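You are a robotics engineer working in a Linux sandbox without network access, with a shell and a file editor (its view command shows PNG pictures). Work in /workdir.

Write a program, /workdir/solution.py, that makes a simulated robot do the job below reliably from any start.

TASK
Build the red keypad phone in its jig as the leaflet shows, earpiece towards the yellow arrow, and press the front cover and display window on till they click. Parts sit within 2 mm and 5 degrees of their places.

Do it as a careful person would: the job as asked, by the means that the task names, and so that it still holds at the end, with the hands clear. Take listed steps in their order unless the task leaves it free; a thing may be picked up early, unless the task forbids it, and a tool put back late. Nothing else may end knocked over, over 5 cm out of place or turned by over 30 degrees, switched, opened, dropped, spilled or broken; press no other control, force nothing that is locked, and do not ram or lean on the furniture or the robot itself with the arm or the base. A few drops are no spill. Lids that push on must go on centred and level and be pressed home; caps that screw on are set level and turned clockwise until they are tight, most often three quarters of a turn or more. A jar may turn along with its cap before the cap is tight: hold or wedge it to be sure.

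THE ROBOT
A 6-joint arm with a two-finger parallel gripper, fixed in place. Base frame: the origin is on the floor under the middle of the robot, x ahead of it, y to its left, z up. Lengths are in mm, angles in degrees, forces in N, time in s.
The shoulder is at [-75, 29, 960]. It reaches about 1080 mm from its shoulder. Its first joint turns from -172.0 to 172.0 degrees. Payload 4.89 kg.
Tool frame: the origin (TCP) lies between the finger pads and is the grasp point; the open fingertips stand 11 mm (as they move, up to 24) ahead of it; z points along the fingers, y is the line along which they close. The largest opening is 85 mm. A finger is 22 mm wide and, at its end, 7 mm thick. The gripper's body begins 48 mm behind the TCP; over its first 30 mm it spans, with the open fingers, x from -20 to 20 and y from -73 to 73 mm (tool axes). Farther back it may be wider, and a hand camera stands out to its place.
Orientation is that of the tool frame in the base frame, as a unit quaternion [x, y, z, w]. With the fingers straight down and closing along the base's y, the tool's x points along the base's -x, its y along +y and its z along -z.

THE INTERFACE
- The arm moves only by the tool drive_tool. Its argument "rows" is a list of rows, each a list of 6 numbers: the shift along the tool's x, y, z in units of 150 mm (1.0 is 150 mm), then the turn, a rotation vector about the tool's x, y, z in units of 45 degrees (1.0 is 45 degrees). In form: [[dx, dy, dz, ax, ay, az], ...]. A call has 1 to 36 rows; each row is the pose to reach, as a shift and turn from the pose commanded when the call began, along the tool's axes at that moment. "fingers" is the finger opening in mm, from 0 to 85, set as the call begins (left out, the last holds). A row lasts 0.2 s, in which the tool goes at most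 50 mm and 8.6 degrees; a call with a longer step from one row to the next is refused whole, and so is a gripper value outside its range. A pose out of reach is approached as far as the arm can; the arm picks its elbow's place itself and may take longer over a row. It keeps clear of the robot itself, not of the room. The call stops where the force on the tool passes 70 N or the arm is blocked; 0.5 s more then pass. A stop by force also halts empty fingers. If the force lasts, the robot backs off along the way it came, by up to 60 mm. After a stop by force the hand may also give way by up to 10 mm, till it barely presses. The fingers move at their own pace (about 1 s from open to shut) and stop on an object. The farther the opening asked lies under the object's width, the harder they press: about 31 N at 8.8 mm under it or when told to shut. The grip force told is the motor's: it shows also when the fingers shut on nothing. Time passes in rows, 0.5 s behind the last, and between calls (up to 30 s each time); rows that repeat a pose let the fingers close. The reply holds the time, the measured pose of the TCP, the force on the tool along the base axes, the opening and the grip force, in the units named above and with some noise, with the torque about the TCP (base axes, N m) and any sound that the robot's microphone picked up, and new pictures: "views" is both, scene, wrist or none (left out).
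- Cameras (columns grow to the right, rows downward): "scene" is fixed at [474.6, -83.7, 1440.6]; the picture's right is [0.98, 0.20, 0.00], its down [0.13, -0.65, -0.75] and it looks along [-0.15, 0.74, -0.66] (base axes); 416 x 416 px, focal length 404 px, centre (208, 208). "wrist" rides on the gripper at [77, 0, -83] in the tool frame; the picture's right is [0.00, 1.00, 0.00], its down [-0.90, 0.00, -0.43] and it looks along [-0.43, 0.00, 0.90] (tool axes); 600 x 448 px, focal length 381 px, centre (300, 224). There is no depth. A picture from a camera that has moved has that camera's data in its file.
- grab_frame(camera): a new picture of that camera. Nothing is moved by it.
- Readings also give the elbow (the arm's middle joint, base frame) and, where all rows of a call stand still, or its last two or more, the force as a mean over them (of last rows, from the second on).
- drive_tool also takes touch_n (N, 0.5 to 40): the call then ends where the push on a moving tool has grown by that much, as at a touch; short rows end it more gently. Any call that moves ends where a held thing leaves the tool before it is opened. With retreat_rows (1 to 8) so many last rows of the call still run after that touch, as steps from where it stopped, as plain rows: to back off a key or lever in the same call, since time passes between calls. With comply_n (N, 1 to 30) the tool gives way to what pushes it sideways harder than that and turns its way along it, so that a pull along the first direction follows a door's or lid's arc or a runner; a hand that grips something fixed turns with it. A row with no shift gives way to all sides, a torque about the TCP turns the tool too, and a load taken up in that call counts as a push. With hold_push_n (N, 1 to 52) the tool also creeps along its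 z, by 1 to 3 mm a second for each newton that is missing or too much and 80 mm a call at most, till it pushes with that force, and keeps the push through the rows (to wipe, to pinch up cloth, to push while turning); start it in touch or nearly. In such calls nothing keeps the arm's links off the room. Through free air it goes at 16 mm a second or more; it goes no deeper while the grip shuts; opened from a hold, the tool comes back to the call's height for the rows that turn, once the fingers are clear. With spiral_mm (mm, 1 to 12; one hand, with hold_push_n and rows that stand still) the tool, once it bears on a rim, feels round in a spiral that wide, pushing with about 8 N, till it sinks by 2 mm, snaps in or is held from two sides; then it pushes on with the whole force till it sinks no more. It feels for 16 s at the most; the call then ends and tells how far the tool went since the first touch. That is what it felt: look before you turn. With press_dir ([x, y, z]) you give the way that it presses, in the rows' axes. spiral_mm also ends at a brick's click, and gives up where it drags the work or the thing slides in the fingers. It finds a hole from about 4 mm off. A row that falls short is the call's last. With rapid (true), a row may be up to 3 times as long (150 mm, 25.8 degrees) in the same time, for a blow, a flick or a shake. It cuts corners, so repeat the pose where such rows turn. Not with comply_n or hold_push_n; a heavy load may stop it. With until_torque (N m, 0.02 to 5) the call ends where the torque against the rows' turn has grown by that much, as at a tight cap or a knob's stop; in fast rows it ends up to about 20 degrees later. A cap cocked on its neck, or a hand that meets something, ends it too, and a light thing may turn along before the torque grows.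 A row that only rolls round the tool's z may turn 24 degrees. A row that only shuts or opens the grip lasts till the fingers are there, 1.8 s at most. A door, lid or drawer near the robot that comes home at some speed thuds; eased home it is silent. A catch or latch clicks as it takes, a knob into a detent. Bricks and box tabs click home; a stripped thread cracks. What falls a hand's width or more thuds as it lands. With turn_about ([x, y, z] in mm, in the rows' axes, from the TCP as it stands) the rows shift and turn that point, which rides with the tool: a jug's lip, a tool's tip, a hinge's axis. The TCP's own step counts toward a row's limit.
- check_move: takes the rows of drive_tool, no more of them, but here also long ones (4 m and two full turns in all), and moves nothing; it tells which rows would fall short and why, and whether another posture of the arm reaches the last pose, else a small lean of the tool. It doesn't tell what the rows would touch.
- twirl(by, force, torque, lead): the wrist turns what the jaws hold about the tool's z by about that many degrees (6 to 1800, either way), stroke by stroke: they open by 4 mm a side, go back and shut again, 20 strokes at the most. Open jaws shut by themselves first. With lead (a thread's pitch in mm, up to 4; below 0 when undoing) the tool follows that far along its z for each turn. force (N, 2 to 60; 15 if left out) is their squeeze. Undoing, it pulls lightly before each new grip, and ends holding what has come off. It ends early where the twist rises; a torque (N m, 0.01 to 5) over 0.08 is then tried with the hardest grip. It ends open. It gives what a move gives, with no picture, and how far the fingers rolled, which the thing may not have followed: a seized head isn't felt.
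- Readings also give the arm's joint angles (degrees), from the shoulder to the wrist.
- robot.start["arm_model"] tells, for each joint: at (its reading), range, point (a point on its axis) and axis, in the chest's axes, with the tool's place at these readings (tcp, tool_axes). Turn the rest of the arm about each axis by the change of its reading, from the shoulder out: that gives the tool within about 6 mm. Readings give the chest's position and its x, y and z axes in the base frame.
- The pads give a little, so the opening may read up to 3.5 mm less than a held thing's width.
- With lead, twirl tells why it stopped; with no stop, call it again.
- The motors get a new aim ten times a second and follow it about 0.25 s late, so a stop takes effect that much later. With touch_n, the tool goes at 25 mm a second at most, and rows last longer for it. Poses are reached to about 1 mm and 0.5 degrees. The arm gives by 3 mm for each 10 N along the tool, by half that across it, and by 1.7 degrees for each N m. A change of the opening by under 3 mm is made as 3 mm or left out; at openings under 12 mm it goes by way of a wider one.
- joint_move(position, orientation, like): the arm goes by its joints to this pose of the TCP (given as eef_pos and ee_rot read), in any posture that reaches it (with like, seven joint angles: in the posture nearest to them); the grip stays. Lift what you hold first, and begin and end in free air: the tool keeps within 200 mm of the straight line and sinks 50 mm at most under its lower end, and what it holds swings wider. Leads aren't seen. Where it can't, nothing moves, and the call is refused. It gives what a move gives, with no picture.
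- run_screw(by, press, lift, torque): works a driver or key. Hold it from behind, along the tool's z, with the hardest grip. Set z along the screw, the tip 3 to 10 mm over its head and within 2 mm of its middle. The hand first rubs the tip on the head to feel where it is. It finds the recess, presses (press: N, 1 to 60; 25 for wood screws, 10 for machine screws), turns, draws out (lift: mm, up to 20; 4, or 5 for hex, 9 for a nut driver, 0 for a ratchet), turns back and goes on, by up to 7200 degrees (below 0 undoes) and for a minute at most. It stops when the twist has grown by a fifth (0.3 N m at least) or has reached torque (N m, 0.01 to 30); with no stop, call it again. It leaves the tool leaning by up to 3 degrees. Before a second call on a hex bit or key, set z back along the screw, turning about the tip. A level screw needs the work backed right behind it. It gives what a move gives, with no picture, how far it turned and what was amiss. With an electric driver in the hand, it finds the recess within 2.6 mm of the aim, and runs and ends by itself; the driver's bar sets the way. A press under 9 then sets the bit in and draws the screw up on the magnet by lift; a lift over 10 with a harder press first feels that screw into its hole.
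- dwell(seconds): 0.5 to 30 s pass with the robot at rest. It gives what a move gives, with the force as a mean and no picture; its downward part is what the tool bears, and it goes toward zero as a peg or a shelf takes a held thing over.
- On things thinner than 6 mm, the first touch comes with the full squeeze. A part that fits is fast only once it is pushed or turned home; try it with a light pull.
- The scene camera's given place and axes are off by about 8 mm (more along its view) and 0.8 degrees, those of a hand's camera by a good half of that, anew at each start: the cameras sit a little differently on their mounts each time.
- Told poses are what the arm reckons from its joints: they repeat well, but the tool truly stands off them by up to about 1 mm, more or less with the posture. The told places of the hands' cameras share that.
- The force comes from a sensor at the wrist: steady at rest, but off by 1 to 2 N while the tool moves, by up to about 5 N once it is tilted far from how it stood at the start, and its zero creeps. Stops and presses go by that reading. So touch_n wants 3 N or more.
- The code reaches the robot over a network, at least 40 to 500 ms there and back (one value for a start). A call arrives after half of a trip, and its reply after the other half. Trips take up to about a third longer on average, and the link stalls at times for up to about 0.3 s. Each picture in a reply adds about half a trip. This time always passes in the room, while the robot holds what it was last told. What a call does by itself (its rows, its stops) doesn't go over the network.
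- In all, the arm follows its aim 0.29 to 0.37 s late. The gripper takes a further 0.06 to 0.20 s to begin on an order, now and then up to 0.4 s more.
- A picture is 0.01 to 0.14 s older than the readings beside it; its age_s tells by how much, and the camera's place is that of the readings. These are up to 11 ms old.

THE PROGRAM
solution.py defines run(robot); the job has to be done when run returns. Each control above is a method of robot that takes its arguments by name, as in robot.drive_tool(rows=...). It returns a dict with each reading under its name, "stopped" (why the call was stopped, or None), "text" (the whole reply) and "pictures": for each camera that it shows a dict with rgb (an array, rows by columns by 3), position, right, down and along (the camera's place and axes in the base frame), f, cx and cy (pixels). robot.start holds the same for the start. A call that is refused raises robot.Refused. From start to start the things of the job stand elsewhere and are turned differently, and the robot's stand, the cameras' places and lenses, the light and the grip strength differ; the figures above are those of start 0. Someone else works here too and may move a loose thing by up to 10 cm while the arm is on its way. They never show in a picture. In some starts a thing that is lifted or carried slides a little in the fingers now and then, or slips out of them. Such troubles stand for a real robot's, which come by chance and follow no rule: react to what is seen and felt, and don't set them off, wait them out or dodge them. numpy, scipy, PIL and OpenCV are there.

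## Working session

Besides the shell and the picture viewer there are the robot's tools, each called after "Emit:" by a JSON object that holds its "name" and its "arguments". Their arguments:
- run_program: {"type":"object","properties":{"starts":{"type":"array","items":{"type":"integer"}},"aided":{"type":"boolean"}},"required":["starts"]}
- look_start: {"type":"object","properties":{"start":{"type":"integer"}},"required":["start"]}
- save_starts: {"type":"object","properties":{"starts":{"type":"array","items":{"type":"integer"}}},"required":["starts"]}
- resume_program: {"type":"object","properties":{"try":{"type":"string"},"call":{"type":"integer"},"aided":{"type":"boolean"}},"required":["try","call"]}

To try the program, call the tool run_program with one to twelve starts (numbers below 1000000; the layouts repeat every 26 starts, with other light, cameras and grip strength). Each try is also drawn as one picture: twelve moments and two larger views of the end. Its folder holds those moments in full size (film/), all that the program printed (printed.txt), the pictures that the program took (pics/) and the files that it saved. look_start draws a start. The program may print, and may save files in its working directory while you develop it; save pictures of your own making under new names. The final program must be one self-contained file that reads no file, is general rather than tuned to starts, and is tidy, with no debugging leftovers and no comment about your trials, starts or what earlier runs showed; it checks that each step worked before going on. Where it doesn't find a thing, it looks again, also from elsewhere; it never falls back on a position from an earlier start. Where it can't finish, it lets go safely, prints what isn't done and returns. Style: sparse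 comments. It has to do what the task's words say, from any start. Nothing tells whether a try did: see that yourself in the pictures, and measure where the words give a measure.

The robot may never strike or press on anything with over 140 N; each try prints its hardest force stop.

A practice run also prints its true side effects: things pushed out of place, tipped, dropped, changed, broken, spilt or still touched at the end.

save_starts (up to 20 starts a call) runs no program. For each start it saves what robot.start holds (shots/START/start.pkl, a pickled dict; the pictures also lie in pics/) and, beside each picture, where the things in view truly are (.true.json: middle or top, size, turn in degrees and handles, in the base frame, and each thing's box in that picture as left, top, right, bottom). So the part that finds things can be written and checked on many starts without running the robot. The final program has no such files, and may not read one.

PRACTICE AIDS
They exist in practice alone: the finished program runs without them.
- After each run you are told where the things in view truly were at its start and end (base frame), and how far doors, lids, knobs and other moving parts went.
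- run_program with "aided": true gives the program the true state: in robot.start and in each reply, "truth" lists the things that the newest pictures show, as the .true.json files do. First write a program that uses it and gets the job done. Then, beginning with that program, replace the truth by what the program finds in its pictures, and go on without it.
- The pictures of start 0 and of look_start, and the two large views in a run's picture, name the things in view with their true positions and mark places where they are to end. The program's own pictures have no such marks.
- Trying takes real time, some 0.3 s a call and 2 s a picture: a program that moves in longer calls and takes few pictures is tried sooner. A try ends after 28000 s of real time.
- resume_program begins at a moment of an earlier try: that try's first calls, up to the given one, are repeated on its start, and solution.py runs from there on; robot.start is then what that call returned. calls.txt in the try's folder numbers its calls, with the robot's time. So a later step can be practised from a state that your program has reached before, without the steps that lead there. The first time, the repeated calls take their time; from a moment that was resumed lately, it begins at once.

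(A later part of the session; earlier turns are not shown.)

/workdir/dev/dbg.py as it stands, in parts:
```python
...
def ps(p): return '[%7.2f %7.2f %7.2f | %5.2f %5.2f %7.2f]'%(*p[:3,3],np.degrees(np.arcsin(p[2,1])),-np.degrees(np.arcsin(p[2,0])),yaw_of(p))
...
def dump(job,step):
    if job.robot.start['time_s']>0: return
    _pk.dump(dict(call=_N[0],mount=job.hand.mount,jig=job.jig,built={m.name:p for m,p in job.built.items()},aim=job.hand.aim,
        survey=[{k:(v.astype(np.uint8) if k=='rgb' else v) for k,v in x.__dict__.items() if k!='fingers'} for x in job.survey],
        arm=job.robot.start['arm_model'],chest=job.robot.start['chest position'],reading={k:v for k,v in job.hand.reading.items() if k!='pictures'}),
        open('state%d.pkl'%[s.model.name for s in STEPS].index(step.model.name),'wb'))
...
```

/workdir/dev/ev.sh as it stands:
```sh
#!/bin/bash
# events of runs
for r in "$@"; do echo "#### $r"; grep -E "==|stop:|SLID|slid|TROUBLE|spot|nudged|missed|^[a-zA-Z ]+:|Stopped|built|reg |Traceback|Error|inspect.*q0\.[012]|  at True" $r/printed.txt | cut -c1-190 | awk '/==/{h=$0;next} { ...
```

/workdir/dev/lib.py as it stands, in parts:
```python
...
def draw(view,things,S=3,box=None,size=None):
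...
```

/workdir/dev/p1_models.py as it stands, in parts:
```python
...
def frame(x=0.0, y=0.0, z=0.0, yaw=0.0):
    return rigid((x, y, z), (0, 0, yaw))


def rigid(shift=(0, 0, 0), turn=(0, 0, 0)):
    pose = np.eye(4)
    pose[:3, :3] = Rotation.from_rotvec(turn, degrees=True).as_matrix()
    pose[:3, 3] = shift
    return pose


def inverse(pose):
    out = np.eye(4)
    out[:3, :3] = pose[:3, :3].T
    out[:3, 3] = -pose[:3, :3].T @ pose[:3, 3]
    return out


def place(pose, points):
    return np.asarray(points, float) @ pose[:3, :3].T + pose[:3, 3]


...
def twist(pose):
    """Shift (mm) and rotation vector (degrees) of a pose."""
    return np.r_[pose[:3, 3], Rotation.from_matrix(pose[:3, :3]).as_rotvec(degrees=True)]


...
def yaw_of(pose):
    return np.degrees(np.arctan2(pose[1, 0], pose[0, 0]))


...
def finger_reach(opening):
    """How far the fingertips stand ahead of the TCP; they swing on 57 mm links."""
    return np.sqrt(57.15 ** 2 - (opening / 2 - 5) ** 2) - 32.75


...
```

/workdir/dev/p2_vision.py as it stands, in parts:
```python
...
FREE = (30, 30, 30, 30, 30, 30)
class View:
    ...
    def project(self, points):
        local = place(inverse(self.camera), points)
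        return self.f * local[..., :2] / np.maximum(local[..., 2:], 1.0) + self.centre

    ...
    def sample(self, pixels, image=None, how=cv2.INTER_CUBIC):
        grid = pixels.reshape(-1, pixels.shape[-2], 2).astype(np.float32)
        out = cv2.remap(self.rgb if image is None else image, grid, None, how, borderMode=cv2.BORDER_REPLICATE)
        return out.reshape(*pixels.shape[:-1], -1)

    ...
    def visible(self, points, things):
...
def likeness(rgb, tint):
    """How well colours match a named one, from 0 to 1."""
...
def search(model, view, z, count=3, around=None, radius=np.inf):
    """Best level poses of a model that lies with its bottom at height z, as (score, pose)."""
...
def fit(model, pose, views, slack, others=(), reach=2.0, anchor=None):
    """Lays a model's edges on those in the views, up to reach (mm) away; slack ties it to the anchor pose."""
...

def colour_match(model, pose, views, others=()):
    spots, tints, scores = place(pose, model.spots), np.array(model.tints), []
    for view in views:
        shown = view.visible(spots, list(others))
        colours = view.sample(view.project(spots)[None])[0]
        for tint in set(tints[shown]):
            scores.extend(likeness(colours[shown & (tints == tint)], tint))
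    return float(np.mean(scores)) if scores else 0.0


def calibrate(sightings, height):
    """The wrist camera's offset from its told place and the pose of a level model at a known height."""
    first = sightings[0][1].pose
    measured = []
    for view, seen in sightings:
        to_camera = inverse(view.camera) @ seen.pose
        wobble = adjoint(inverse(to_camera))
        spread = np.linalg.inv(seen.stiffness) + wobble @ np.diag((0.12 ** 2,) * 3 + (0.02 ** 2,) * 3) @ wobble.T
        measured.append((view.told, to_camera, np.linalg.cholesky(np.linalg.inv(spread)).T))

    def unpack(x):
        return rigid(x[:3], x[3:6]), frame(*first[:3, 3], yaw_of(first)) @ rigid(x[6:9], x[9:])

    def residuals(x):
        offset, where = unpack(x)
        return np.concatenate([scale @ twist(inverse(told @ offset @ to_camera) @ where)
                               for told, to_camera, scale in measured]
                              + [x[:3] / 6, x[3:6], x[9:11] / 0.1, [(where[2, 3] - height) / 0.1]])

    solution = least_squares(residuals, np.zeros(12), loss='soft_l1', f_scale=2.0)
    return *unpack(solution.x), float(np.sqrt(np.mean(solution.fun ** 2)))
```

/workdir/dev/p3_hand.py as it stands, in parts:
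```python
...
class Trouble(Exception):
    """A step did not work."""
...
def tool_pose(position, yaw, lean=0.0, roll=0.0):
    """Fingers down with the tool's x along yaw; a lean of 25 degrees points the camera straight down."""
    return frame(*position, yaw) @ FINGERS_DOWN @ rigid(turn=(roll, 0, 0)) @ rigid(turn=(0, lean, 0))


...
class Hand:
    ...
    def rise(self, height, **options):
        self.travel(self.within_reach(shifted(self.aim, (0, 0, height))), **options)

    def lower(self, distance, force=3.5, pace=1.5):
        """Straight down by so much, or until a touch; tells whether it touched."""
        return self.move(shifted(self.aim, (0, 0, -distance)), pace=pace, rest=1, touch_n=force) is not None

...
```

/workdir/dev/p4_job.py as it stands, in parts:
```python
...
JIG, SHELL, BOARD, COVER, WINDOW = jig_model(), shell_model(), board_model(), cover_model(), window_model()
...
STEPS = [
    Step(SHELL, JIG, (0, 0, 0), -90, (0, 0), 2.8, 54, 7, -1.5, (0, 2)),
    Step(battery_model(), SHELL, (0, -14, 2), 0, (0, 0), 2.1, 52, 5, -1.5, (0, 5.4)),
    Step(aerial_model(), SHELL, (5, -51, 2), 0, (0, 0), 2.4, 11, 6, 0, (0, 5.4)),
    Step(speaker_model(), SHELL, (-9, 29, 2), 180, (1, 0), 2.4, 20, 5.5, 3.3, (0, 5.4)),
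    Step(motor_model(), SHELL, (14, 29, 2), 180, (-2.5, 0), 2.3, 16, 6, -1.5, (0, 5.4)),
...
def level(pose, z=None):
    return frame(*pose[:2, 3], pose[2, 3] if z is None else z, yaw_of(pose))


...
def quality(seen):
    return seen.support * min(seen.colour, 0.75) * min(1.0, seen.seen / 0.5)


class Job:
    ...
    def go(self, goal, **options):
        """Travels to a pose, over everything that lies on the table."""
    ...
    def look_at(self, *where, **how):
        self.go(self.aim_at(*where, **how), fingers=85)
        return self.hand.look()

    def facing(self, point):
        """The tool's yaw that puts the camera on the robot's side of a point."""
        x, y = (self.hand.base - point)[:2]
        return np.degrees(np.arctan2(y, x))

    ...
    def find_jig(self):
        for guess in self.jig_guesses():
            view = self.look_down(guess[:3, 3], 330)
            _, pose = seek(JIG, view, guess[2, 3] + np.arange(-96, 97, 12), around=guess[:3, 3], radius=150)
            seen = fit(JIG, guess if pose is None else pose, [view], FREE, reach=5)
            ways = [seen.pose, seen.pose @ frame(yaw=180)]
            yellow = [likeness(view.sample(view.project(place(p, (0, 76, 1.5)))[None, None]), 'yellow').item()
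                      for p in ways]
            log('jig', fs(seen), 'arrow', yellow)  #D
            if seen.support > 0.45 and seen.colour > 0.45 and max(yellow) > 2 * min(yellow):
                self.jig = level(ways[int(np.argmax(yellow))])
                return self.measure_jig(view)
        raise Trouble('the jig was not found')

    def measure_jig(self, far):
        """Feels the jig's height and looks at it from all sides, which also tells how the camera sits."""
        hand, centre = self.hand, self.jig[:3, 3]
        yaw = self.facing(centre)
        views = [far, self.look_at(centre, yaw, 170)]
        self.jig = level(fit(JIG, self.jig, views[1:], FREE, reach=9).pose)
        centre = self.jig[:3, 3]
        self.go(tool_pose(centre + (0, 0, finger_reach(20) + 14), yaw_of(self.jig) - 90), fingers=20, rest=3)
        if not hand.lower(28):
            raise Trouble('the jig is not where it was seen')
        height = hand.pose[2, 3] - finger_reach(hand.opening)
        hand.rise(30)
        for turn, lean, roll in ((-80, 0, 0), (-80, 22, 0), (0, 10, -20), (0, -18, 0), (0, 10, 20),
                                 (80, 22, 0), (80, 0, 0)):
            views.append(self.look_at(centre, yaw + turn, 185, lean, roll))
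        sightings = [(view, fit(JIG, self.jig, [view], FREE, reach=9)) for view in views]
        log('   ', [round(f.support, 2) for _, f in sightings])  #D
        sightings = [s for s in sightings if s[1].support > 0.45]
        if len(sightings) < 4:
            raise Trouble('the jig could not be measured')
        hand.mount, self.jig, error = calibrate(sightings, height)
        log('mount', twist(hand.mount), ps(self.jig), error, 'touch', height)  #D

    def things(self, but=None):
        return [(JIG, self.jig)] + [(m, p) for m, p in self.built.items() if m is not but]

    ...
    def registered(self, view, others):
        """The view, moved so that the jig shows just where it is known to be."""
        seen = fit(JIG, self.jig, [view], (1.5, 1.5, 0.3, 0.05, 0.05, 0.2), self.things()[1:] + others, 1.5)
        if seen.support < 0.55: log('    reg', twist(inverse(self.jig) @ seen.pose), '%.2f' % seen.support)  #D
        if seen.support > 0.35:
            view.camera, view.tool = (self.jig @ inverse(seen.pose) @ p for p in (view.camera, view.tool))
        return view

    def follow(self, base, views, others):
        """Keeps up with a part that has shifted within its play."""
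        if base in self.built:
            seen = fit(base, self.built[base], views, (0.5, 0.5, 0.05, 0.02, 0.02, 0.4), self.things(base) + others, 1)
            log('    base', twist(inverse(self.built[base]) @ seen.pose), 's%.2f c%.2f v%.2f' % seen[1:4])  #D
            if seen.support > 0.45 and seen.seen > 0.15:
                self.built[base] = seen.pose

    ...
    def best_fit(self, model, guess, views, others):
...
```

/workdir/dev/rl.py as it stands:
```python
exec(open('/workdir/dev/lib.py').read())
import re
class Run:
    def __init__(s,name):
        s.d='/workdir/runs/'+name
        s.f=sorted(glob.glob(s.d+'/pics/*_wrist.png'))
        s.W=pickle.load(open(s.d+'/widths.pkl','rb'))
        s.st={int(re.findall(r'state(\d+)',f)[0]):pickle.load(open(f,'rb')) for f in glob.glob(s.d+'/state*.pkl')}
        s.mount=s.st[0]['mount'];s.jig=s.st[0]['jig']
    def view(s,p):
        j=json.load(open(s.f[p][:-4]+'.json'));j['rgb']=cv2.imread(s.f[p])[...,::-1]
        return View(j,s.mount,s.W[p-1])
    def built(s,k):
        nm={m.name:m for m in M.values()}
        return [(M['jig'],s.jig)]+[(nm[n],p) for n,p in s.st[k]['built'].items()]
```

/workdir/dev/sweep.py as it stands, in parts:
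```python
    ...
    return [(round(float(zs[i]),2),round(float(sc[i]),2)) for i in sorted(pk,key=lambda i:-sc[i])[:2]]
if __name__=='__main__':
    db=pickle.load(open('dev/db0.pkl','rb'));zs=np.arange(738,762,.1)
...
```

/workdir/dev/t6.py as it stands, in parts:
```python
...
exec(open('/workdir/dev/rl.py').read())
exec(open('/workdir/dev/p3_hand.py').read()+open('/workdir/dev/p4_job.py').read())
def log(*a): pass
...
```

View /tmp/a.png

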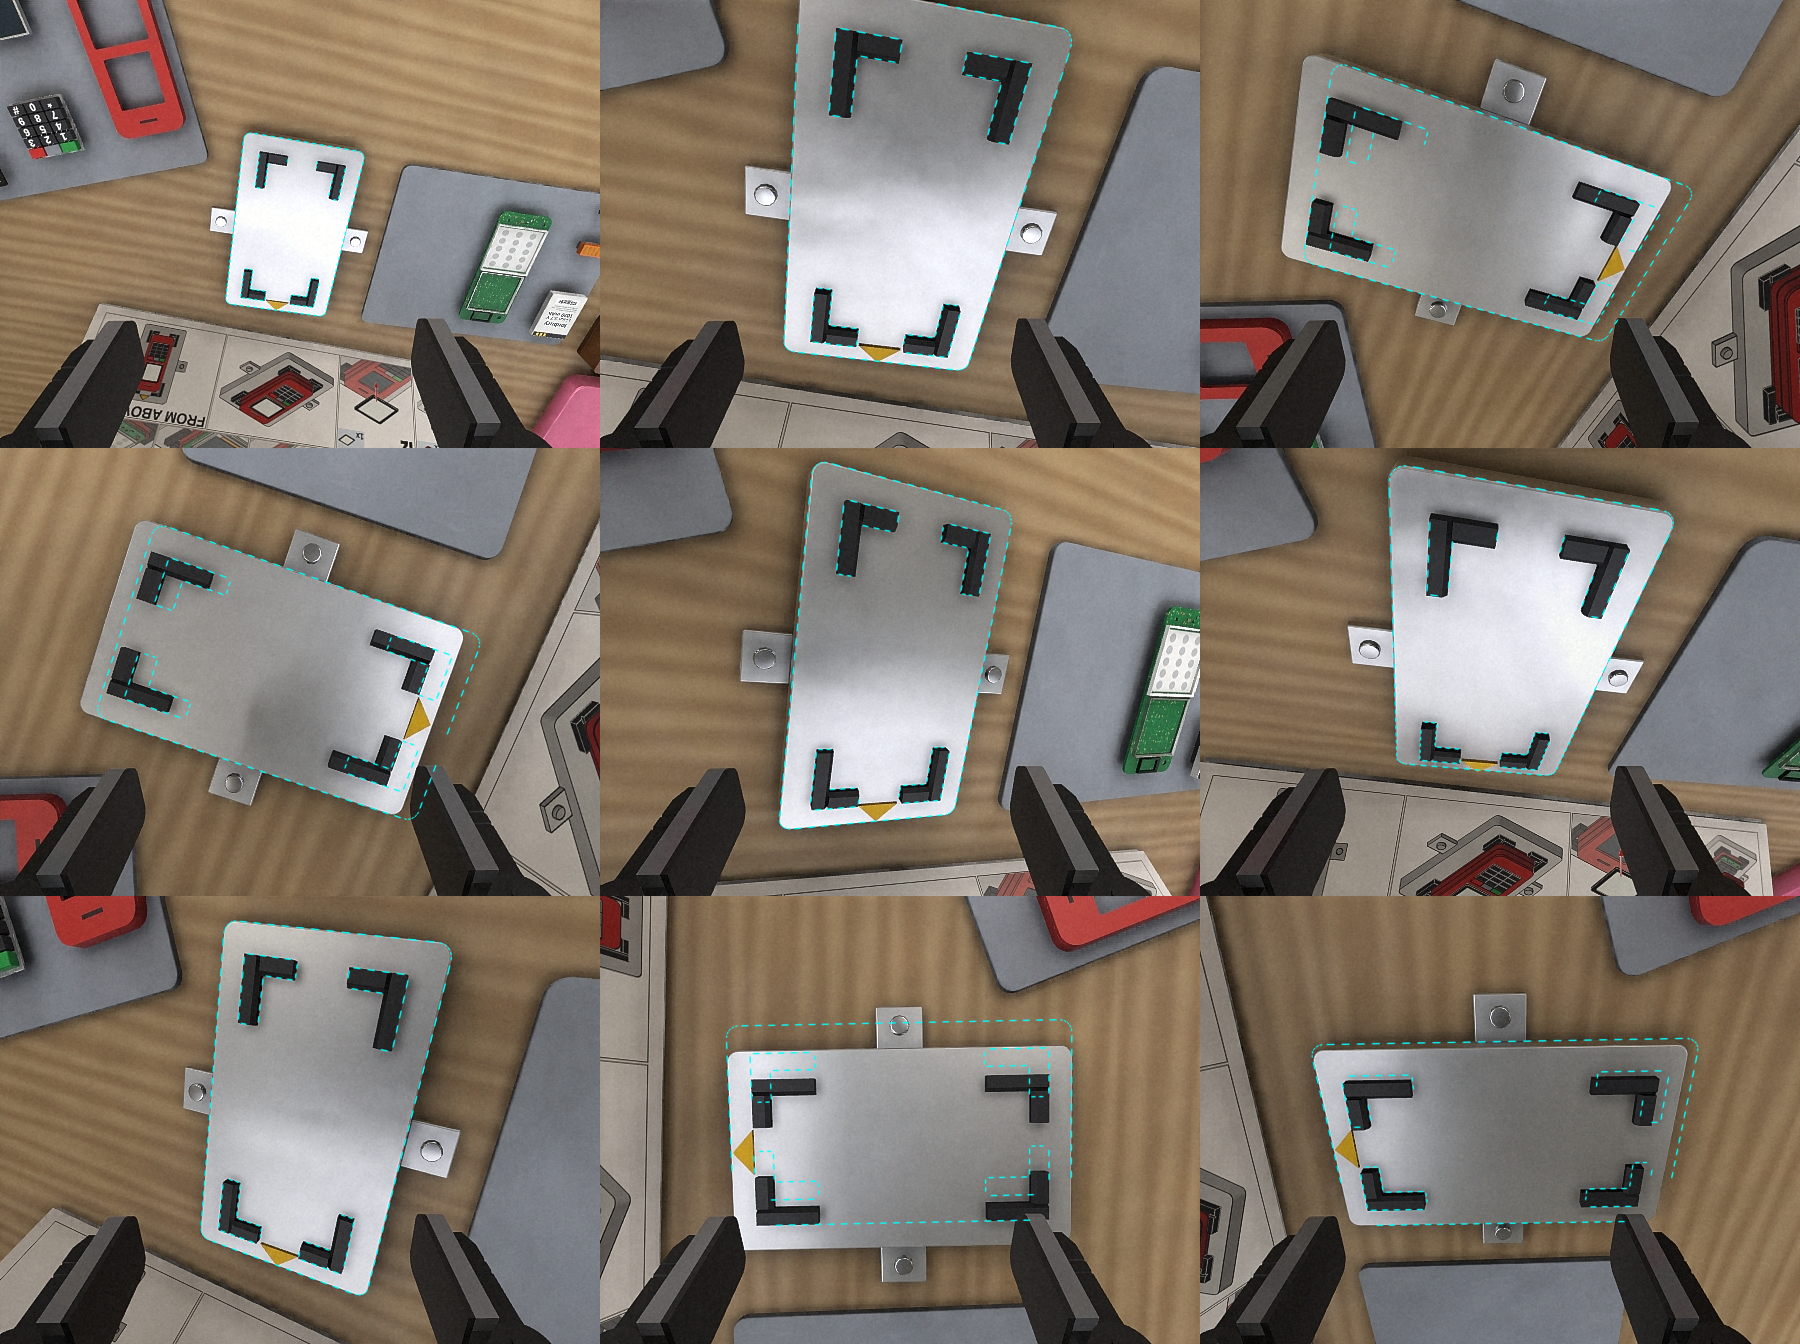

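```bash
cd /workdir && sed -n '/== battery/,$p' runs/016_start8/printed.txt | head -70 | cut -c1-190; ls runs/016_start8 runs/016_start8/film
```

```text
c71 p26 == battery
c71 p26   hits [(0.86, [-290.0, -13.0, 0.0]), (0.56, [-216.0, -79.0, 0.0]), (0.49, [239.0, -63.0, -0.0]), (0.36, [314.0, -89.0, -0.0])]
c75 p28     twin 0.56 0.56 0.47
c75 p28   inspect [ 322.86  930.48  750.43 |  0.37  0.32  -48.06] s0.74 c0.94 v1.00 q0.56 [-290.92  -14.24   -0.4 ]
c77 p29   spot [   0. -140.  -12.    0.    0.    0.] 0.01
c79 p30   before [-0.42  0.09 -0.02  0.04  0.    0.  ] s0.75 c0.92 v1.00
c82 p30   at False high -0.48
c84 p31   gripped 52.10 17.20 [-0.25  0.02 -0.19 -0.06 -0.04 -0.13] s0.71 c0.83 v0.93
c86 p31   resync [ 0.11  0.36 -0.03  0.65 -0.35  1.78]
c86 p31   stop: stopped in row 6: the held thing left the tool; the commanded pose is now the measured one [ 378.50  804.10  794.90 |  0.01 22.25  -47.07] [-1.7, 0.0, 0.9]
battery: it slipped out of the fingers
c86 p31   TROUBLE [ 378.50  804.10  794.90 |  0.01 22.25  -47.07]
c92 p33     twin 0.35 0.35 0.36
c92 p33   inspect [ 329.45  835.77  751.45 | -0.60 -0.09   41.92] s0.48 c0.81 v0.89 q0.36 [-219.26  -76.51    0.59]
c94 p34   before [ 0.27  2.6   0.   -0.02  0.04  0.05] s0.47 c0.91 v1.00
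c96 p34   at False high -0.18
c97 p34   missed 49.20 0.20
battery: the fingers missed it
c97 p34   TROUBLE [ 328.30  837.60  773.70 |  0.15 -0.07   42.20]
c104 p36     twin 0.40 0.41 0.34
c104 p36   inspect [ 320.39  831.21  748.17 |  0.44  1.45   41.85] s0.54 c0.85 v1.00 q0.41 [-222.43  -86.14   -2.69]
c107 p37   before [-2.43  0.43 -0.01 -0.04  0.04 -0.13] s0.43 c0.90 v1.00
c109 p37   at False high -0.32
c110 p37   missed 49.20 0.10
battery: the fingers missed it
c110 p37   TROUBLE [ 318.90  830.80  770.40 | -0.21  1.51   41.84]
c117 p39     twin 0.44 0.44 0.42
c117 p39   inspect [ 319.06  833.55  748.45 |  0.21  1.13   40.66] s0.58 c0.84 v1.00 q0.44 [-225.03  -85.43   -2.4 ]
c119 p40   spot [   0. -140.  -12.    0.    0.    0.] 0.01
c122 p41   before [-3.    0.13 -0.    0.01  0.14 -0.29] s0.42 c0.91 v1.00
c124 p41   at False high 0.29
c125 p41   missed 49.20 0.10
battery: the fingers missed it
c125 p41   TROUBLE [ 316.60  831.90  770.30 | -0.26  1.37   40.24]
c132 p43     twin 0.42 0.42 0.43
c132 p43   inspect [ 321.03  833.09  745.31 | -2.66  0.03 -139.79] s0.57 c0.81 v1.00 q0.43 [-223.32  -84.36   -5.55]
c134 p44   spot [   0. -140.  -12.    0.    0.    0.] 0.01
c136 p45   before [-0.83  0.63 -0.    0.06 -0.06 -0.28] s0.43 c0.86 v1.00
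c139 p45   at False high -0.56
c140 p45   missed 49.20 0.10
battery: the fingers missed it
c140 p45   TROUBLE [ 322.30  833.00  766.60 |  2.58 -0.04 -139.87]
c146 p47     twin 0.40 0.40 0.39
c146 p47   inspect [ 324.27  830.70  746.11 |  0.94 -0.21 -138.19] s0.53 c0.86 v1.00 q0.40 [-219.34  -83.76   -4.75]
c148 p48   spot [   0. -140.  -12.   -0.   -0.  -90.] 0.01
c150 p49   before [ 1.06 -2.59  0.    0.08 -0.    0.13] s0.46 c0.73 v1.00
c152 p49   at True high 6.72
battery: something is in the way of the fingers
c152 p49   TROUBLE [ 321.20  831.70  776.70 |  0.05 -1.02  -48.01]
c158 p51     twin 0.46 0.46 0.40
c158 p51   inspect [ 339.12  834.00  733.34 | -0.05  0.29  -48.05] s0.61 c0.78 v1.00 q0.46 [-211.19  -70.93  -17.53]
c160 p52   spot [   0. -140.  -12.   -0.   -0.  -90.] 0.01
c162 p52   resync [ 0.56 -0.95 -2.35  0.2  -0.26  0.01]
c164 p53   before [ 0.27  1.47  0.   -0.03  0.01 -0.69] s0.15 c0.24 v1.00
battery: it is no longer where it was seen
c164 p53   TROUBLE [ 339.40  834.60  772.80 | -0.81 -0.44   42.09]
c166 p53   resync [-0.57  0.85  3.03 -0.17 -0.1  -0.11]
c171 p55     twin 0.35 0.35 0.36
c171 p55   inspect [ 320.23  832.81  753.92 | -4.47 -0.59   41.04] s0.48 c0.83 v0.88 q0.36 [-223.68  -85.12    3.07]
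c173 p56   spot [   0. -140.  -12.    0.    0.    0.] 0.01
c176 p57   before [ 2.79 -2.94 -0.    0.05 -0.03  2.68] s0.28 c0.71 v1.00
battery: it is no longer where it was seen
c176 p57   TROUBLE [ 310.90  826.80  788.80 |  4.55 -0.38   41.02]
c183 p59     twin 0.40 0.40 0.40
c183 p59   inspect [ 319.82  835.93  748.57 |  0.79  0.42   41.36] s0.53 c0.86 v1.00 q0.40 [-226.18  -83.21   -2.28]
c185 p60   spot [   0. -140.  -12.    0.    0.    0.] 0.01
c188 p61   before [-2.59  0.22 -0.   -0.05  0.16 -0.55] s0.37 c0.85 v1.00
c190 p61   at False high 0.20
c191 p61   missed 49.20 0.00
battery: the fingers missed it
runs/016_start8:
calls.txt
film
film.png
pics
printed.txt
solution.py
state0.pkl
state1.pkl
widths.pkl

runs/016_start8/film:
00_0s.png
01_37s.png
02_55s.png
03_80s.png
04_106s.png
05_129s.png
06_177s.png
07_214s.png
08_267s.png
09_339s.png
10_397s.png
11_491s.png
```

```bash
cd /workdir && python - <<'E'
import re
s=open('dev/p4_job.py').read()
old=s[s.index("    def measure_jig(self, far):"):s.index("    def things(self, but=None):")]
new='''    def sight_jig(self, view):
        """The jig as one view shows it, wherever the camera's offset has put it."""
        found = [pose for _, pose in search(JIG, view, self.jig[2, 3], 1, self.jig[:3, 3], 35)]
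        starts = [self.jig] + [pose @ frame(yaw=180 * (pose[:2, 0] @ self.jig[:2, 0] < 0)) for pose in found]
        return max((fit(JIG, start, [view], FREE, reach=7) for start in starts), key=lambda seen: seen.support)

    def measure_jig(self, far):
        """Feels the jig's height and looks at it from all sides, which also tells how the camera sits."""
        hand, yaw = self.hand, self.facing(self.jig[:3, 3])
        views = [far, self.look_at(self.jig[:3, 3], yaw, 170)]
        self.jig = level(self.sight_jig(views[1]).pose)
        centre = self.jig[:3, 3]
        self.go(tool_pose(centre + (0, 0, finger_reach(20) + 26), yaw_of(self.jig) - 90), fingers=20, rest=3)
        if not hand.lower(52):
            raise Trouble('the jig is not where it was seen')
        height = hand.pose[2, 3] - finger_reach(hand.opening)
        hand.rise(30)
        for turn, lean, roll in ((-80, 0, 0), (-80, 22, 0), (0, 10, -20), (0, -18, 0), (0, 10, 20),
                                 (80, 22, 0), (80, 0, 0)):
            views.append(self.look_at(centre, yaw + turn, 185, lean, roll))
        for _ in range(2):
            sightings = [(view, self.sight_jig(view)) for view in views]
            log('   ', np.array([f.support for _, f in sightings]))  #D
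            best = max(seen.support for _, seen in sightings)
            sightings = [(view, seen) for view, seen in sightings if seen.support > 0.8 * best]
            hand.mount, self.jig, error = calibrate(sightings, height)
            log('mount', twist(hand.mount), ps(self.jig), error, 'touch', height)  #D
            if len(sightings) > 6 and error < 2:
                return True
            for view in views:
                view.camera = view.told @ hand.mount
        return False

'''
s=s.replace(old,new)
s=s.replace('''                self.jig = level(ways[int(np.argmax(yellow))])
                return self.measure_jig(view)
''','''                self.jig = level(ways[int(np.argmax(yellow))])
                if self.measure_jig(view):
                    return
''')
open('dev/p4_job.py','w').write(s)
E
cat > dev/t7.py <<'E'
exec(open('/workdir/dev/rl.py').read())
exec(open('/workdir/dev/p3_hand.py').read());exec(open('/workdir/dev/p4_job.py').read())
def log(*a): pass
for name in sys.argv[1:]:
    r=Run(name); r.mount=np.eye(4)
    views=[r.view(p) for p in range(1,10)]
    j=Job.__new__(Job); j.jig=r.jig
    t=time.time()
    j.jig=level(j.sight_jig(views[1]).pose)
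    for k in range(2):
        s=[(v,j.sight_jig(v)) for v in views]
        mount,j.jig,err=calibrate(s,r.jig[2,3])
        print(name,np.array([f.support for _,f in s]),twist(mount),ps(j.jig),'%.2f'%err,'%.1fs'%(time.time()-t))
        for v in views: v.camera=v.told@mount
E
python dev/t7.py 016_start4 015_start2 016_start11
```

```text
016_start4 [0.83 0.75 0.78 0.78 0.79 0.76 0.79 0.77 0.78] [ 5.99 -7.05 -0.86  0.32  0.56  0.43] [ 501.65  628.83  751.41 | -0.09  0.04  -45.17] 0.98 3.6s
016_start4 [0.83 0.75 0.78 0.78 0.79 0.76 0.79 0.79 0.78] [ 5.99 -7.05 -0.85  0.32  0.56  0.43] [ 501.65  628.83  751.41 | -0.09  0.04  -45.17] 0.98 7.0s
015_start2 [0.82 0.75 0.79 0.79 0.79 0.78 0.78 0.79 0.79] [-1.48 -3.08 10.5  -0.19 -0.12  0.01] [ 395.81  806.00  751.69 |  0.03  0.05  -45.04] 0.85 3.6s
015_start2 [0.82 0.75 0.79 0.79 0.79 0.78 0.78 0.79 0.79] [-1.47 -3.06 10.51 -0.18 -0.13  0.01] [ 395.82  806.00  751.69 |  0.02  0.05  -45.05] 0.86 6.9s
016_start11 [0.77 0.74 0.77 0.75 0.77 0.76 0.77 0.76 0.76] [ 5.83 -0.62  5.92  0.1  -0.04  0.1 ] [ 466.71  665.04  751.55 |  0.10  0.01  -44.93] 1.00 3.6s
016_start11 [0.77 0.74 0.77 0.76 0.77 0.76 0.77 0.77 0.77] [ 5.85 -0.61  5.92  0.1  -0.04  0.1 ] [ 466.71  665.04  751.55 |  0.09  0.00  -44.94] 1.00 6.0s
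```

```bash
cd /workdir && cat > dev/t8.py <<'E'
exec(open('/workdir/dev/rl.py').read())
exec(open('/workdir/dev/p3_hand.py').read());exec(open('/workdir/dev/p4_job.py').read())
def log(*a): pass
def pose_of(t):
    x,y,z,a,b,c=map(float,t.replace('|',' ').split())
    return frame(x,y,z,c)@rigid(turn=(a,b,0))
def inspects(r):
    k=-1;out=[]
    for l in open(r.d+'/printed.txt'):
        if '==' in l: k+=1
        m=re.match(r'c\d+ p(\d+)   inspect \[(.*?)\]',l)
        if m: out.append((k,int(m[1]),pose_of(m[2])))
    return out
def tints(model,pose,views,others=()):
    spots,t=place(pose,model.spots),np.array(model.tints);sc={}
    for view in views:
        shown=view.visible(spots,list(others));col=view.sample(view.project(spots)[None])[0]
        for tint in set(t[shown]): sc.setdefault(str(tint),[]).extend(likeness(col[shown&(t==tint)],tint))
    return {k:round(float(np.mean(v)),2) for k,v in sorted(sc.items())}
if __name__=='__main__':
  res=[]
  for name in sys.argv[1:]:
    r=Run(name);j=Job.__new__(Job);j.jig=r.jig;done=set()
    for k,p,pose in inspects(r):
        if k in done: continue
        done.add(k)
        views=[r.view(p-1),r.view(p)]
        for i,st in enumerate(STEPS):
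            f=j.best_fit(st.model,level(pose),views,[])
            res.append((name,k,i,p,f))
            if i==k or quality(f)>0.22: print(name,STEPS[k].model.name,'as',st.model.name if i!=k else 'ITSELF','s%.2f c%.2f v%.2f'%f[1:4],'q%.2f'%quality(f),'z%.1f'%(f.pose[2,3]-r.jig[2,3]),tints(st.model,f.pose,views),flush=True)
  pickle.dump([(a,b,c,d,tuple(e)) for a,b,c,d,e in res],open('/tmp/conf_%s.pkl'%sys.argv[1],'wb'))
E
(OMP_NUM_THREADS=1 timeout 550 python dev/t8.py 016_start3 016_start9 > /tmp/c1.txt 2>&1 &) ; OMP_NUM_THREADS=1 timeout 550 python dev/t8.py 016_start6 016_start11 > /tmp/c2.txt 2>&1; sleep 5; cat /tmp/c1.txt /tmp/c2.txt | cut -c5- | sort -k2,3 -s | cut -c1-170
```

```text
start3 aerial block as ITSELF s0.64 c0.70 v1.00 q0.45 z0.2 {'orange': 0.7}
start3 aerial block as earpiece s0.56 c0.86 v1.00 q0.42 z-0.4 {'dark': 0.93, 'silver': 0.81}
start9 aerial block as ITSELF s0.71 c0.82 v1.00 q0.53 z0.2 {'orange': 0.82}
start9 aerial block as earpiece s0.68 c0.70 v1.00 q0.48 z0.1 {'dark': 0.78, 'silver': 0.64}
start6 aerial block as ITSELF s0.60 c0.79 v1.00 q0.45 z0.1 {'orange': 0.79}
start6 aerial block as earpiece s0.61 c0.78 v1.00 q0.46 z0.0 {'dark': 0.89, 'silver': 0.69}
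start11 aerial block as ITSELF s0.68 c0.78 v1.00 q0.51 z-0.3 {'orange': 0.78}
start11 aerial block as earpiece s0.63 c0.79 v1.00 q0.47 z-0.5 {'dark': 0.81, 'silver': 0.78}
start3 back shell as ITSELF s0.60 c0.83 v0.99 q0.45 z-12.6 {'red': 0.83}
start3 back shell as front cover s0.43 c0.74 v1.00 q0.32 z-13.7 {'red': 0.74}
start9 back shell as ITSELF s0.67 c0.84 v0.99 q0.51 z-9.0 {'red': 0.84}
start9 back shell as front cover s0.48 c0.82 v1.00 q0.36 z-10.0 {'red': 0.82}
start6 back shell as ITSELF s0.65 c0.88 v0.99 q0.49 z-9.9 {'red': 0.88}
start6 back shell as front cover s0.43 c0.84 v1.00 q0.32 z-10.9 {'red': 0.84}
start11 back shell as ITSELF s0.62 c0.86 v0.99 q0.47 z-8.4 {'red': 0.86}
start11 back shell as front cover s0.44 c0.80 v1.00 q0.33 z-9.4 {'red': 0.8}
start3 battery as ITSELF s0.69 c0.91 v1.00 q0.52 z-0.4 {'dark': 0.68, 'white': 0.97}
start3 battery as earpiece s0.38 c0.87 v1.00 q0.28 z0.5 {'dark': 0.96, 'silver': 0.79}
start3 battery as display window s0.44 c0.56 v1.00 q0.24 z2.7 {'dark': 0.56}
start9 battery as ITSELF s0.74 c0.85 v1.00 q0.56 z-0.8 {'dark': 0.75, 'white': 0.88}
start9 battery as shaker motor s0.54 c0.46 v1.00 q0.25 z-0.5 {'blue': 0.03, 'silver': 0.97}
start9 battery as earpiece s0.54 c0.56 v1.00 q0.31 z0.8 {'dark': 0.1, 'silver': 0.95}
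start9 battery as display window s0.53 c0.53 v1.00 q0.28 z4.3 {'dark': 0.53}
start6 battery as ITSELF s0.74 c0.88 v1.00 q0.55 z-0.3 {'dark': 0.82, 'white': 0.9}
start6 battery as shaker motor s0.48 c0.47 v1.00 q0.22 z-15.8 {'blue': 0.04, 'silver': 0.98}
start6 battery as display s0.47 c0.50 v1.00 q0.23 z1.2 {'glass': 0.44, 'orange': 0.02, 'silver': 0.98}
start6 battery as earpiece s0.44 c0.68 v1.00 q0.30 z1.2 {'dark': 0.77, 'silver': 0.61}
start6 battery as display window s0.52 c0.70 v1.00 q0.37 z0.2 {'dark': 0.7}
start11 battery as ITSELF s0.72 c0.89 v1.00 q0.54 z-0.6 {'dark': 0.77, 'white': 0.92}
start11 battery as shaker motor s0.48 c0.46 v1.00 q0.22 z-0.4 {'blue': 0.03, 'silver': 0.98}
start11 battery as earpiece s0.50 c0.53 v1.00 q0.26 z2.2 {'dark': 0.0, 'silver': 0.97}
start11 battery as display window s0.48 c0.51 v1.00 q0.25 z-0.8 {'dark': 0.51}
start3 circuit board as battery s0.53 c0.77 v1.00 q0.40 z-9.8 {'dark': 0.25, 'white': 0.91}
start3 circuit board as ITSELF s0.62 c0.76 v0.84 q0.47 z-0.1 {'green': 0.57, 'white': 0.95}
start9 circuit board as battery s0.52 c0.74 v1.00 q0.38 z-9.8 {'dark': 0.22, 'white': 0.87}
start9 circuit board as ITSELF s0.65 c0.73 v0.84 q0.48 z-0.3 {'green': 0.6, 'white': 0.87}
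start6 circuit board as battery s0.53 c0.75 v1.00 q0.40 z-18.9 {'dark': 0.14, 'white': 0.91}
start6 circuit board as ITSELF s0.58 c0.75 v0.84 q0.44 z0.0 {'green': 0.57, 'white': 0.94}
start11 circuit board as battery s0.54 c0.74 v1.00 q0.40 z-18.8 {'dark': 0.06, 'white': 0.92}
start11 circuit board as ITSELF s0.65 c0.74 v0.84 q0.48 z-0.0 {'green': 0.57, 'white': 0.9}
start11 circuit board as earpiece s0.33 c0.67 v1.00 q0.22 z-0.4 {'dark': 0.47, 'silver': 0.84}
start3 display as ITSELF s0.65 c0.88 v1.00 q0.49 z-0.3 {'glass': 0.98, 'orange': 0.41, 'silver': 0.93}
start3 display as earpiece s0.37 c0.65 v1.00 q0.24 z0.2 {'dark': 0.53, 'silver': 0.75}
start9 display as ITSELF s0.73 c0.87 v1.00 q0.55 z0.5 {'glass': 0.9, 'orange': 0.67, 'silver': 0.96}
start9 display as earpiece s0.34 c0.74 v1.00 q0.25 z-10.2 {'dark': 0.62, 'silver': 0.84}
start9 display as display window s0.43 c0.60 v1.00 q0.26 z1.4 {'dark': 0.6}
start6 display as ITSELF s0.67 c0.90 v1.00 q0.51 z0.0 {'glass': 0.94, 'orange': 0.6, 'silver': 0.99}
start6 display as earpiece s0.32 c0.78 v1.00 q0.24 z0.7 {'dark': 0.75, 'silver': 0.8}
start6 display as display window s0.44 c0.58 v1.00 q0.26 z-8.0 {'dark': 0.58}
start11 display as ITSELF s0.71 c0.88 v1.00 q0.54 z-0.2 {'glass': 0.9, 'orange': 0.67, 'silver': 0.97}
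start11 display as earpiece s0.40 c0.79 v1.00 q0.30 z-10.7 {'dark': 0.82, 'silver': 0.76}
start11 display as display window s0.43 c0.65 v1.00 q0.28 z0.6 {'dark': 0.65}
start3 display window as ITSELF s0.45 c0.86 v1.00 q0.34 z-0.4 {'dark': 0.86}
start9 display window as ITSELF s0.49 c0.75 v1.00 q0.37 z0.2 {'dark': 0.75}
start6 display window as earpiece s0.34 c0.70 v1.00 q0.24 z-10.8 {'dark': 0.76, 'silver': 0.65}
start6 display window as ITSELF s0.52 c0.95 v1.00 q0.39 z0.2 {'dark': 0.95}
start11 display window as ITSELF s0.45 c0.76 v1.00 q0.34 z-0.3 {'dark': 0.76}
start3 earpiece as ITSELF s0.71 c0.93 v1.00 q0.53 z-0.9 {'dark': 0.95, 'silver': 0.92}
start9 earpiece as ITSELF s0.63 c0.92 v1.00 q0.47 z-0.9 {'dark': 0.85, 'silver': 0.98}
start6 earpiece as display s0.31 c0.73 v1.00 q0.22 z-11.4 {'glass': 0.87, 'orange': 0.02, 'silver': 0.87}
start6 earpiece as ITSELF s0.68 c0.97 v1.00 q0.51 z-0.7 {'dark': 0.93, 'silver': 0.99}
start11 earpiece as ITSELF s0.68 c0.94 v1.00 q0.51 z-0.8 {'dark': 0.87, 'silver': 1.0}
start3 front cover as ITSELF s0.62 c0.69 v1.00 q0.43 z-7.6 {'red': 0.69}
start3 front cover as display window s0.47 c0.70 v1.00 q0.33 z-2.2 {'dark': 0.7}
start9 front cover as ITSELF s0.63 c0.83 v1.00 q0.47 z-7.1 {'red': 0.83}
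start9 front cover as display window s0.43 c0.65 v1.00 q0.28 z-1.1 {'dark': 0.65}
start6 front cover as ITSELF s0.59 c0.78 v1.00 q0.44 z-7.5 {'red': 0.78}
start6 front cover as display window s0.41 c0.70 v1.00 q0.29 z-1.4 {'dark': 0.7}
start11 front cover as ITSELF s0.65 c0.83 v1.00 q0.49 z-7.2 {'red': 0.83}
start11 front cover as display window s0.47 c0.66 v1.00 q0.31 z-1.2 {'dark': 0.66}
start3 key mat as display s0.47 c0.66 v1.00 q0.31 z-9.6 {'glass': 0.93, 'orange': 0.02, 'silver': 0.38}
start3 key mat as earpiece s0.39 c0.61 v1.00 q0.24 z-0.4 {'dark': 0.97, 'silver': 0.32}
start3 key mat as ITSELF s0.51 c0.92 v0.88 q0.38 z-0.2 {'dark': 0.97, 'green': 0.91, 'red': 0.82}
start3 key mat as display window s0.46 c0.79 v1.00 q0.35 z-2.4 {'dark': 0.79}
start9 key mat as display s0.52 c0.45 v1.00 q0.24 z-13.7 {'glass': 0.62, 'orange': 0.02, 'silver': 0.29}
start9 key mat as earpiece s0.42 c0.61 v1.00 q0.26 z-0.1 {'dark': 0.92, 'silver': 0.35}
start9 key mat as ITSELF s0.63 c0.92 v0.88 q0.47 z-0.1 {'dark': 0.93, 'green': 0.87, 'red': 0.93}
start9 key mat as display window s0.49 c0.75 v1.00 q0.36 z-2.9 {'dark': 0.75}
start6 key mat as display s0.47 c0.51 v1.00 q0.24 z2.5 {'glass': 0.74, 'orange': 0.02, 'silver': 0.23}
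start6 key mat as earpiece s0.42 c0.64 v1.00 q0.27 z1.8 {'dark': 0.96, 'silver': 0.37}
start6 key mat as ITSELF s0.60 c0.93 v0.88 q0.45 z0.3 {'dark': 0.98, 'green': 0.88, 'red': 0.89}
start6 key mat as display window s0.49 c0.73 v1.00 q0.35 z-0.9 {'dark': 0.73}
start11 key mat as display s0.47 c0.55 v1.00 q0.26 z-1.8 {'glass': 0.7, 'orange': 0.02, 'silver': 0.52}
start11 key mat as earpiece s0.43 c0.63 v1.00 q0.27 z-0.1 {'dark': 0.96, 'silver': 0.36}
start11 key mat as ITSELF s0.60 c0.93 v0.88 q0.45 z-0.1 {'dark': 0.95, 'green': 0.89, 'red': 0.92}
start11 key mat as display window s0.48 c0.58 v1.00 q0.28 z-3.3 {'dark': 0.58}
start3 loudspeaker as ITSELF s0.67 c0.95 v1.00 q0.50 z-1.0 {'dark': 0.94, 'silver': 0.98}
start9 loudspeaker as ITSELF s0.64 c0.80 v1.00 q0.48 z-0.5 {'dark': 0.76, 'silver': 0.88}
start6 loudspeaker as ITSELF s0.72 c0.86 v1.00 q0.54 z-0.3 {'dark': 0.82, 'silver': 0.94}
start11 loudspeaker as ITSELF s0.69 c0.84 v1.00 q0.52 z-0.7 {'dark': 0.8, 'silver': 0.9}
start3 shaker motor as ITSELF s0.63 c0.78 v1.00 q0.47 z-0.8 {'blue': 0.82, 'silver': 0.74}
start9 shaker motor as ITSELF s0.60 c0.69 v1.00 q0.41 z-0.8 {'blue': 0.76, 'silver': 0.59}
start6 shaker motor as ITSELF s0.64 c0.79 v1.00 q0.48 z-0.4 {'blue': 0.76, 'silver': 0.83}
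start11 shaker motor as ITSELF s0.66 c0.80 v1.00 q0.49 z-0.6 {'blue': 0.75, 'silver': 0.85}
```

```bash
cd /workdir && python - <<'E'
s=open('dev/p2_vision.py').read()
old=s[s.index("def colour_match("):s.index("def calibrate(")]
new='''def colour_match(model, pose, views, others=()):
    """How well the model's colours show, from 0 to 1; the worst of them counts most."""
    spots, tints, scores = place(pose, model.spots), np.array(model.tints), {}
    for view in views:
        shown = view.visible(spots, list(others))
        colours = view.sample(view.project(spots)[None])[0]
        for tint in set(tints[shown]):
            scores.setdefault(tint, []).extend(likeness(colours[shown & (tints == tint)], tint))
    if not scores:
        return 0.0
    mean = np.concatenate(list(scores.values())).mean()
    return float(np.sqrt(mean * min((sum(each) + mean) / (len(each) + 1) for each in scores.values())))


'''
open('dev/p2_vision.py','w').write(s.replace(old,new))
E
cat > dev/t9.py <<'E'
__name__='x'
exec(open('/workdir/dev/t8.py').read())
for name in sys.argv[1:]:
    r=Run(name);out={}
    for k,p,pose in inspects(r):
        views=[r.view(p-1),r.view(p)]
        near=(np.abs(place(inverse(r.jig),pose[:3,3])[:2])<(65,100)).all()
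        if near:
            j=Job.__new__(Job);j.jig=r.jig;j.built=dict((next(s.model for s in STEPS if s.model.name==m.name),q) for m,q in r.built(k)[1:])
            views=[j.registered(v,[(STEPS[k].model,pose)]) for v in views]
        out.setdefault(STEPS[k].model.name[:9],[]).append(('J' if near else '')+'%.2f'%colour_match(STEPS[k].model,pose,views,r.built(k) if near else []))
    print(name,' | '.join(k+' '+' '.join(v) for k,v in out.items()))
E
python dev/t9.py 016_start3 016_start6 016_start8 016_start9 016_start11 015_start1 015_start2 015_start10
```

```text
016_start3 back shel 0.83 J0.71 | battery 0.79 0.79 J0.89 | aerial bl 0.70 J0.48 | loudspeak 0.95 J0.91 | shaker mo 0.76 J0.74 | circuit b 0.66 J0.64 | display 0.62 J0.58 | earpiece 0.93 J0.94 | key mat 0.88 J0.90 | front cov 0.69 J0.71 | display w 0.86 J0.74
016_start6 back shel 0.88 J0.74 | battery 0.85 J0.85 | aerial bl 0.79 J0.65 | loudspeak 0.84 J0.97 | shaker mo 0.78 J0.75 | circuit b 0.66 J0.64 | display 0.75 J0.63 | earpiece 0.95 J0.94 | key mat 0.91 J0.92 | front cov 0.78 J0.77 | display w 0.95 J0.77
016_start8 back shel 0.83 0.93 J0.77 | battery 0.86 0.48 0.59 0.56 0.50 0.61 0.29 0.53 0.62 0.53 0.62 0.54 0.62 0.56
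016_start9 back shel 0.84 J0.74 | battery 0.80 0.79 J0.80 | aerial bl 0.82 J0.63 | loudspeak 0.78 J0.92 | shaker mo 0.64 J0.76 | circuit b 0.66 J0.62 | display 0.77 J0.69 | earpiece 0.89 J0.86 | key mat 0.90 J0.87 | front cov 0.83 J0.80 | display w 0.75 J0.76
016_start11 back shel 0.86 J0.74 | battery 0.83 J0.81 | aerial bl 0.78 J0.68 | loudspeak 0.82 J0.92 | shaker mo 0.77 J0.18 0.74 J0.72 | circuit b 0.65 J0.64 | display 0.77 J0.68 | earpiece 0.91 J0.90 | key mat 0.91 J0.92 J0.89 | front cov 0.83 J0.77 | display w 0.76 J0.71
015_start1 back shel 0.77 J0.73 | battery 0.88 0.93 J0.89 | aerial bl 0.71 0.75 J0.62 | loudspeak 0.95 J0.98 | shaker mo 0.83 J0.76 | circuit b 0.65 J0.66 | display 0.72 J0.58 | earpiece 0.96 J0.97 | key mat 0.94 J0.92 J0.91 | front cov J0.04 0.78 J0.74 | display w 0.76 J0.54 J0.81 0.65 J0.68
015_start2 back shel 0.83 0.73 J0.74 | battery 0.90 0.91 J0.88 | aerial bl 0.77 0.76 J0.61 | loudspeak 0.94 J0.97 | shaker mo 0.74 J0.79 | circuit b 0.67 J0.69 | display 0.74 J0.61 | earpiece 0.96 J0.96 | key mat 0.91 J0.93 J0.92 | front cov 0.75 J0.76 | display w 0.89 J0.78
015_start10 back shel 0.69 J0.66 | battery 0.86 J0.86 | aerial bl 0.77 J0.60 | loudspeak 0.86 J0.97 | shaker mo 0.63 J0.76 | circuit b 0.63 J0.61 | display 0.74 J0.62 | earpiece 0.96 J0.91 | key mat 0.91 J0.92 J0.90 J0.93 | front cov 0.84 J0.78 | display w 0.97 J0.89
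```

```bash
cd /workdir && dev/ev.sh runs/016_start3 runs/016_start6 runs/016_start9 runs/016_start11 | cut -c1-170
```

```text
#### runs/016_start3
c53 p21 == battery
c59 p24   spot [  -0. -140.  -12.    0.    0.    0.] 0.01
c123 p44 == loudspeaker
c145 p53   slid? [ 0.07  0.02  0.01  0.   -0.26  0.  ] [-0.37 -0.    0.73  0.01 -1.02 -0.  ] s0.53 vs 0.50
c287 p103 == front cover
c321 p112   stop: stopped in row 3: the held thing left the tool; the commanded pose is now the measured one [ 432.70  701.50  801.20 | -0.04  0.11 -135.44] [0.9, -0.1, -
c322 p112 == display window
c355 p121   stop: stopped in row 4: the held thing left the tool; the commanded pose is now the measured one [ 448.00  717.30  796.40 | -0.04  0.11 -136.10] [0.9, -0.5, -
The phone is built.
#### runs/016_start6
c275 p99 == front cover
c308 p108   stop: stopped in row 4: the held thing left the tool; the commanded pose is now the measured one [ 430.90  630.10  792.70 | -0.04  0.11 -135.59] [0.1, -1.2, 0
c309 p108 == display window
The phone is built.
#### runs/016_start9
c54 p21 == battery
c60 p24   spot [   0. -140.  -12.    0.    0.    0.] 0.01
c284 p99 == front cover
c317 p108   stop: stopped in row 4: the held thing left the tool; the commanded pose is now the measured one [ 502.30  701.40  791.40 | -0.11 -0.04 -134.97] [0.1, 0.6, -1
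c318 p108 == display window
The phone is built.
#### runs/016_start11
c125 p49 == loudspeaker
c144 p56   slid? [ 0.07  0.02  0.01 -0.04 -0.32  0.  ] [-0.51  0.05  0.85 -0.11 -0.53  0.  ] s0.57 vs 0.54
c153 p58 == shaker motor
c165 p62   stop: stopped in row 13: the held thing left the tool; the commanded pose is now the measured on [ 495.70  635.60  796.20 | -0.17  0.19  134.21] [0.0, -1.6, -0
shaker motor: it slipped out of the fingers
c165 p62   TROUBLE [ 495.70  635.60  796.20 | -0.17  0.19  134.21]
c172 p64   inspect [ 499.24  615.51  749.54 |  1.44  3.64   45.36] s0.35 c0.47 v1.00 q0.16 [ 58.01 -12.09  -1.97]
c289 p103 == key mat
c302 p107   stop: stopped in row 12: the held thing left the tool; the commanded pose is now the measured on [ 449.70  650.40  799.00 | -0.21 -0.09 -134.61] [0.2, -1.2, -
key mat: it slipped out of the fingers
c302 p107   TROUBLE [ 449.70  650.40  799.00 | -0.21 -0.09 -134.61]
c328 p116 == front cover
c364 p126   stop: stopped in row 4: the held thing left the tool; the commanded pose is now the measured one [ 466.70  665.70  790.70 | -0.11 -0.04 -134.97] [0.2, -1.0, -
c365 p126 == display window
The phone is built.
```

```bash
cd /workdir && cat > dev/t10.py <<'E'
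__name__='x'
exec(open('/workdir/dev/t8.py').read())
ims=[]
for name in sys.argv[1:]:
    r=Run(name)
    for k,p,pose in inspects(r):
        if k!=1: continue
        for q in (p-1,p):
            v=r.view(q)
            pts=place(pose,[(x,y,5.4) for x in (5,9,13) for y in (22.6,23.4,24.2)])
            c=v.sample(v.project(pts)[None])[0]
            print(name,q,c.mean(0),'%.2f'%likeness(c,'yellow').mean())
        ims.append(draw(v,[(M['battery'],pose)],S=3,box=6,size=300))
        if len(ims)>=18: break
ims+=[ims[0]*0]*(-len(ims)%6)
cv2.imwrite('/tmp/a.png',np.vstack([np.hstack(ims[i:i+6]) for i in range(0,len(ims),6)])[...,::-1])
E
python dev/t10.py 016_start3 016_start6 016_start9 016_start11 015_start1 015_start10 016_start8
```

```text
016_start3 22 [241.6  212.67 101.75] 0.48
016_start3 23 [128.55 106.12  52.3 ] 0.42
016_start3 27 [231.22 196.7   91.9 ] 0.53
016_start3 28 [104.3   85.12  40.44] 0.44
016_start3 34 [219.11 191.45  97.91] 0.42
016_start3 35 [235.74 209.84 106.9 ] 0.40
016_start6 23 [205.78 165.9   70.48] 0.65
016_start6 24 [103.    78.3   30.42] 0.66
016_start6 31 [219.89 177.38  78.82] 0.60
016_start6 32 [224.17 182.87  81.38] 0.60
016_start9 22 [197.91 151.49  59.37] 0.75
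016_start9 23 [118.52  89.13  36.12] 0.63
016_start9 27 [228.83 179.42  72.03] 0.74
016_start9 28 [104.14  77.36  28.83] 0.70
016_start9 34 [253.92 207.2   97.01] 0.53
016_start9 35 [252.59 208.6   92.6 ] 0.60
016_start11 24 [256.42 213.54  92.2 ] 0.62
016_start11 25 [111.78  85.14  33.71] 0.65
016_start11 31 [244.   194.94  89.73] 0.57
016_start11 32 [253.87 212.68  96.6 ] 0.56
015_start1 22 [257.18 243.92 116.28] 0.37
015_start1 23 [196.7  162.76  80.99] 0.45
015_start1 27 [247.35 207.36  93.81] 0.57
015_start1 28 [101.28  78.85  32.89] 0.58
015_start1 34 [255.06 233.03 106.07] 0.47
015_start1 35 [245.94 214.05 101.54] 0.49
015_start10 22 [162.31 127.74  53.68] 0.64
015_start10 23 [67.77 50.01 16.51] 0.70
015_start10 29 [182.96 147.45  72.52] 0.47
015_start10 30 [186.74 151.67  68.67] 0.57
016_start8 27 [257.57 219.84 101.66] 0.51
016_start8 28 [149.11 114.8   52.8 ] 0.52
016_start8 32 [108.01 105.26 105.88] 0.01
016_start8 33 [120.36 118.61 120.17] 0.01
016_start8 35 [70.56 71.41 74.42] 0.01
016_start8 36 [92.47 92.16 96.53] 0.01
```

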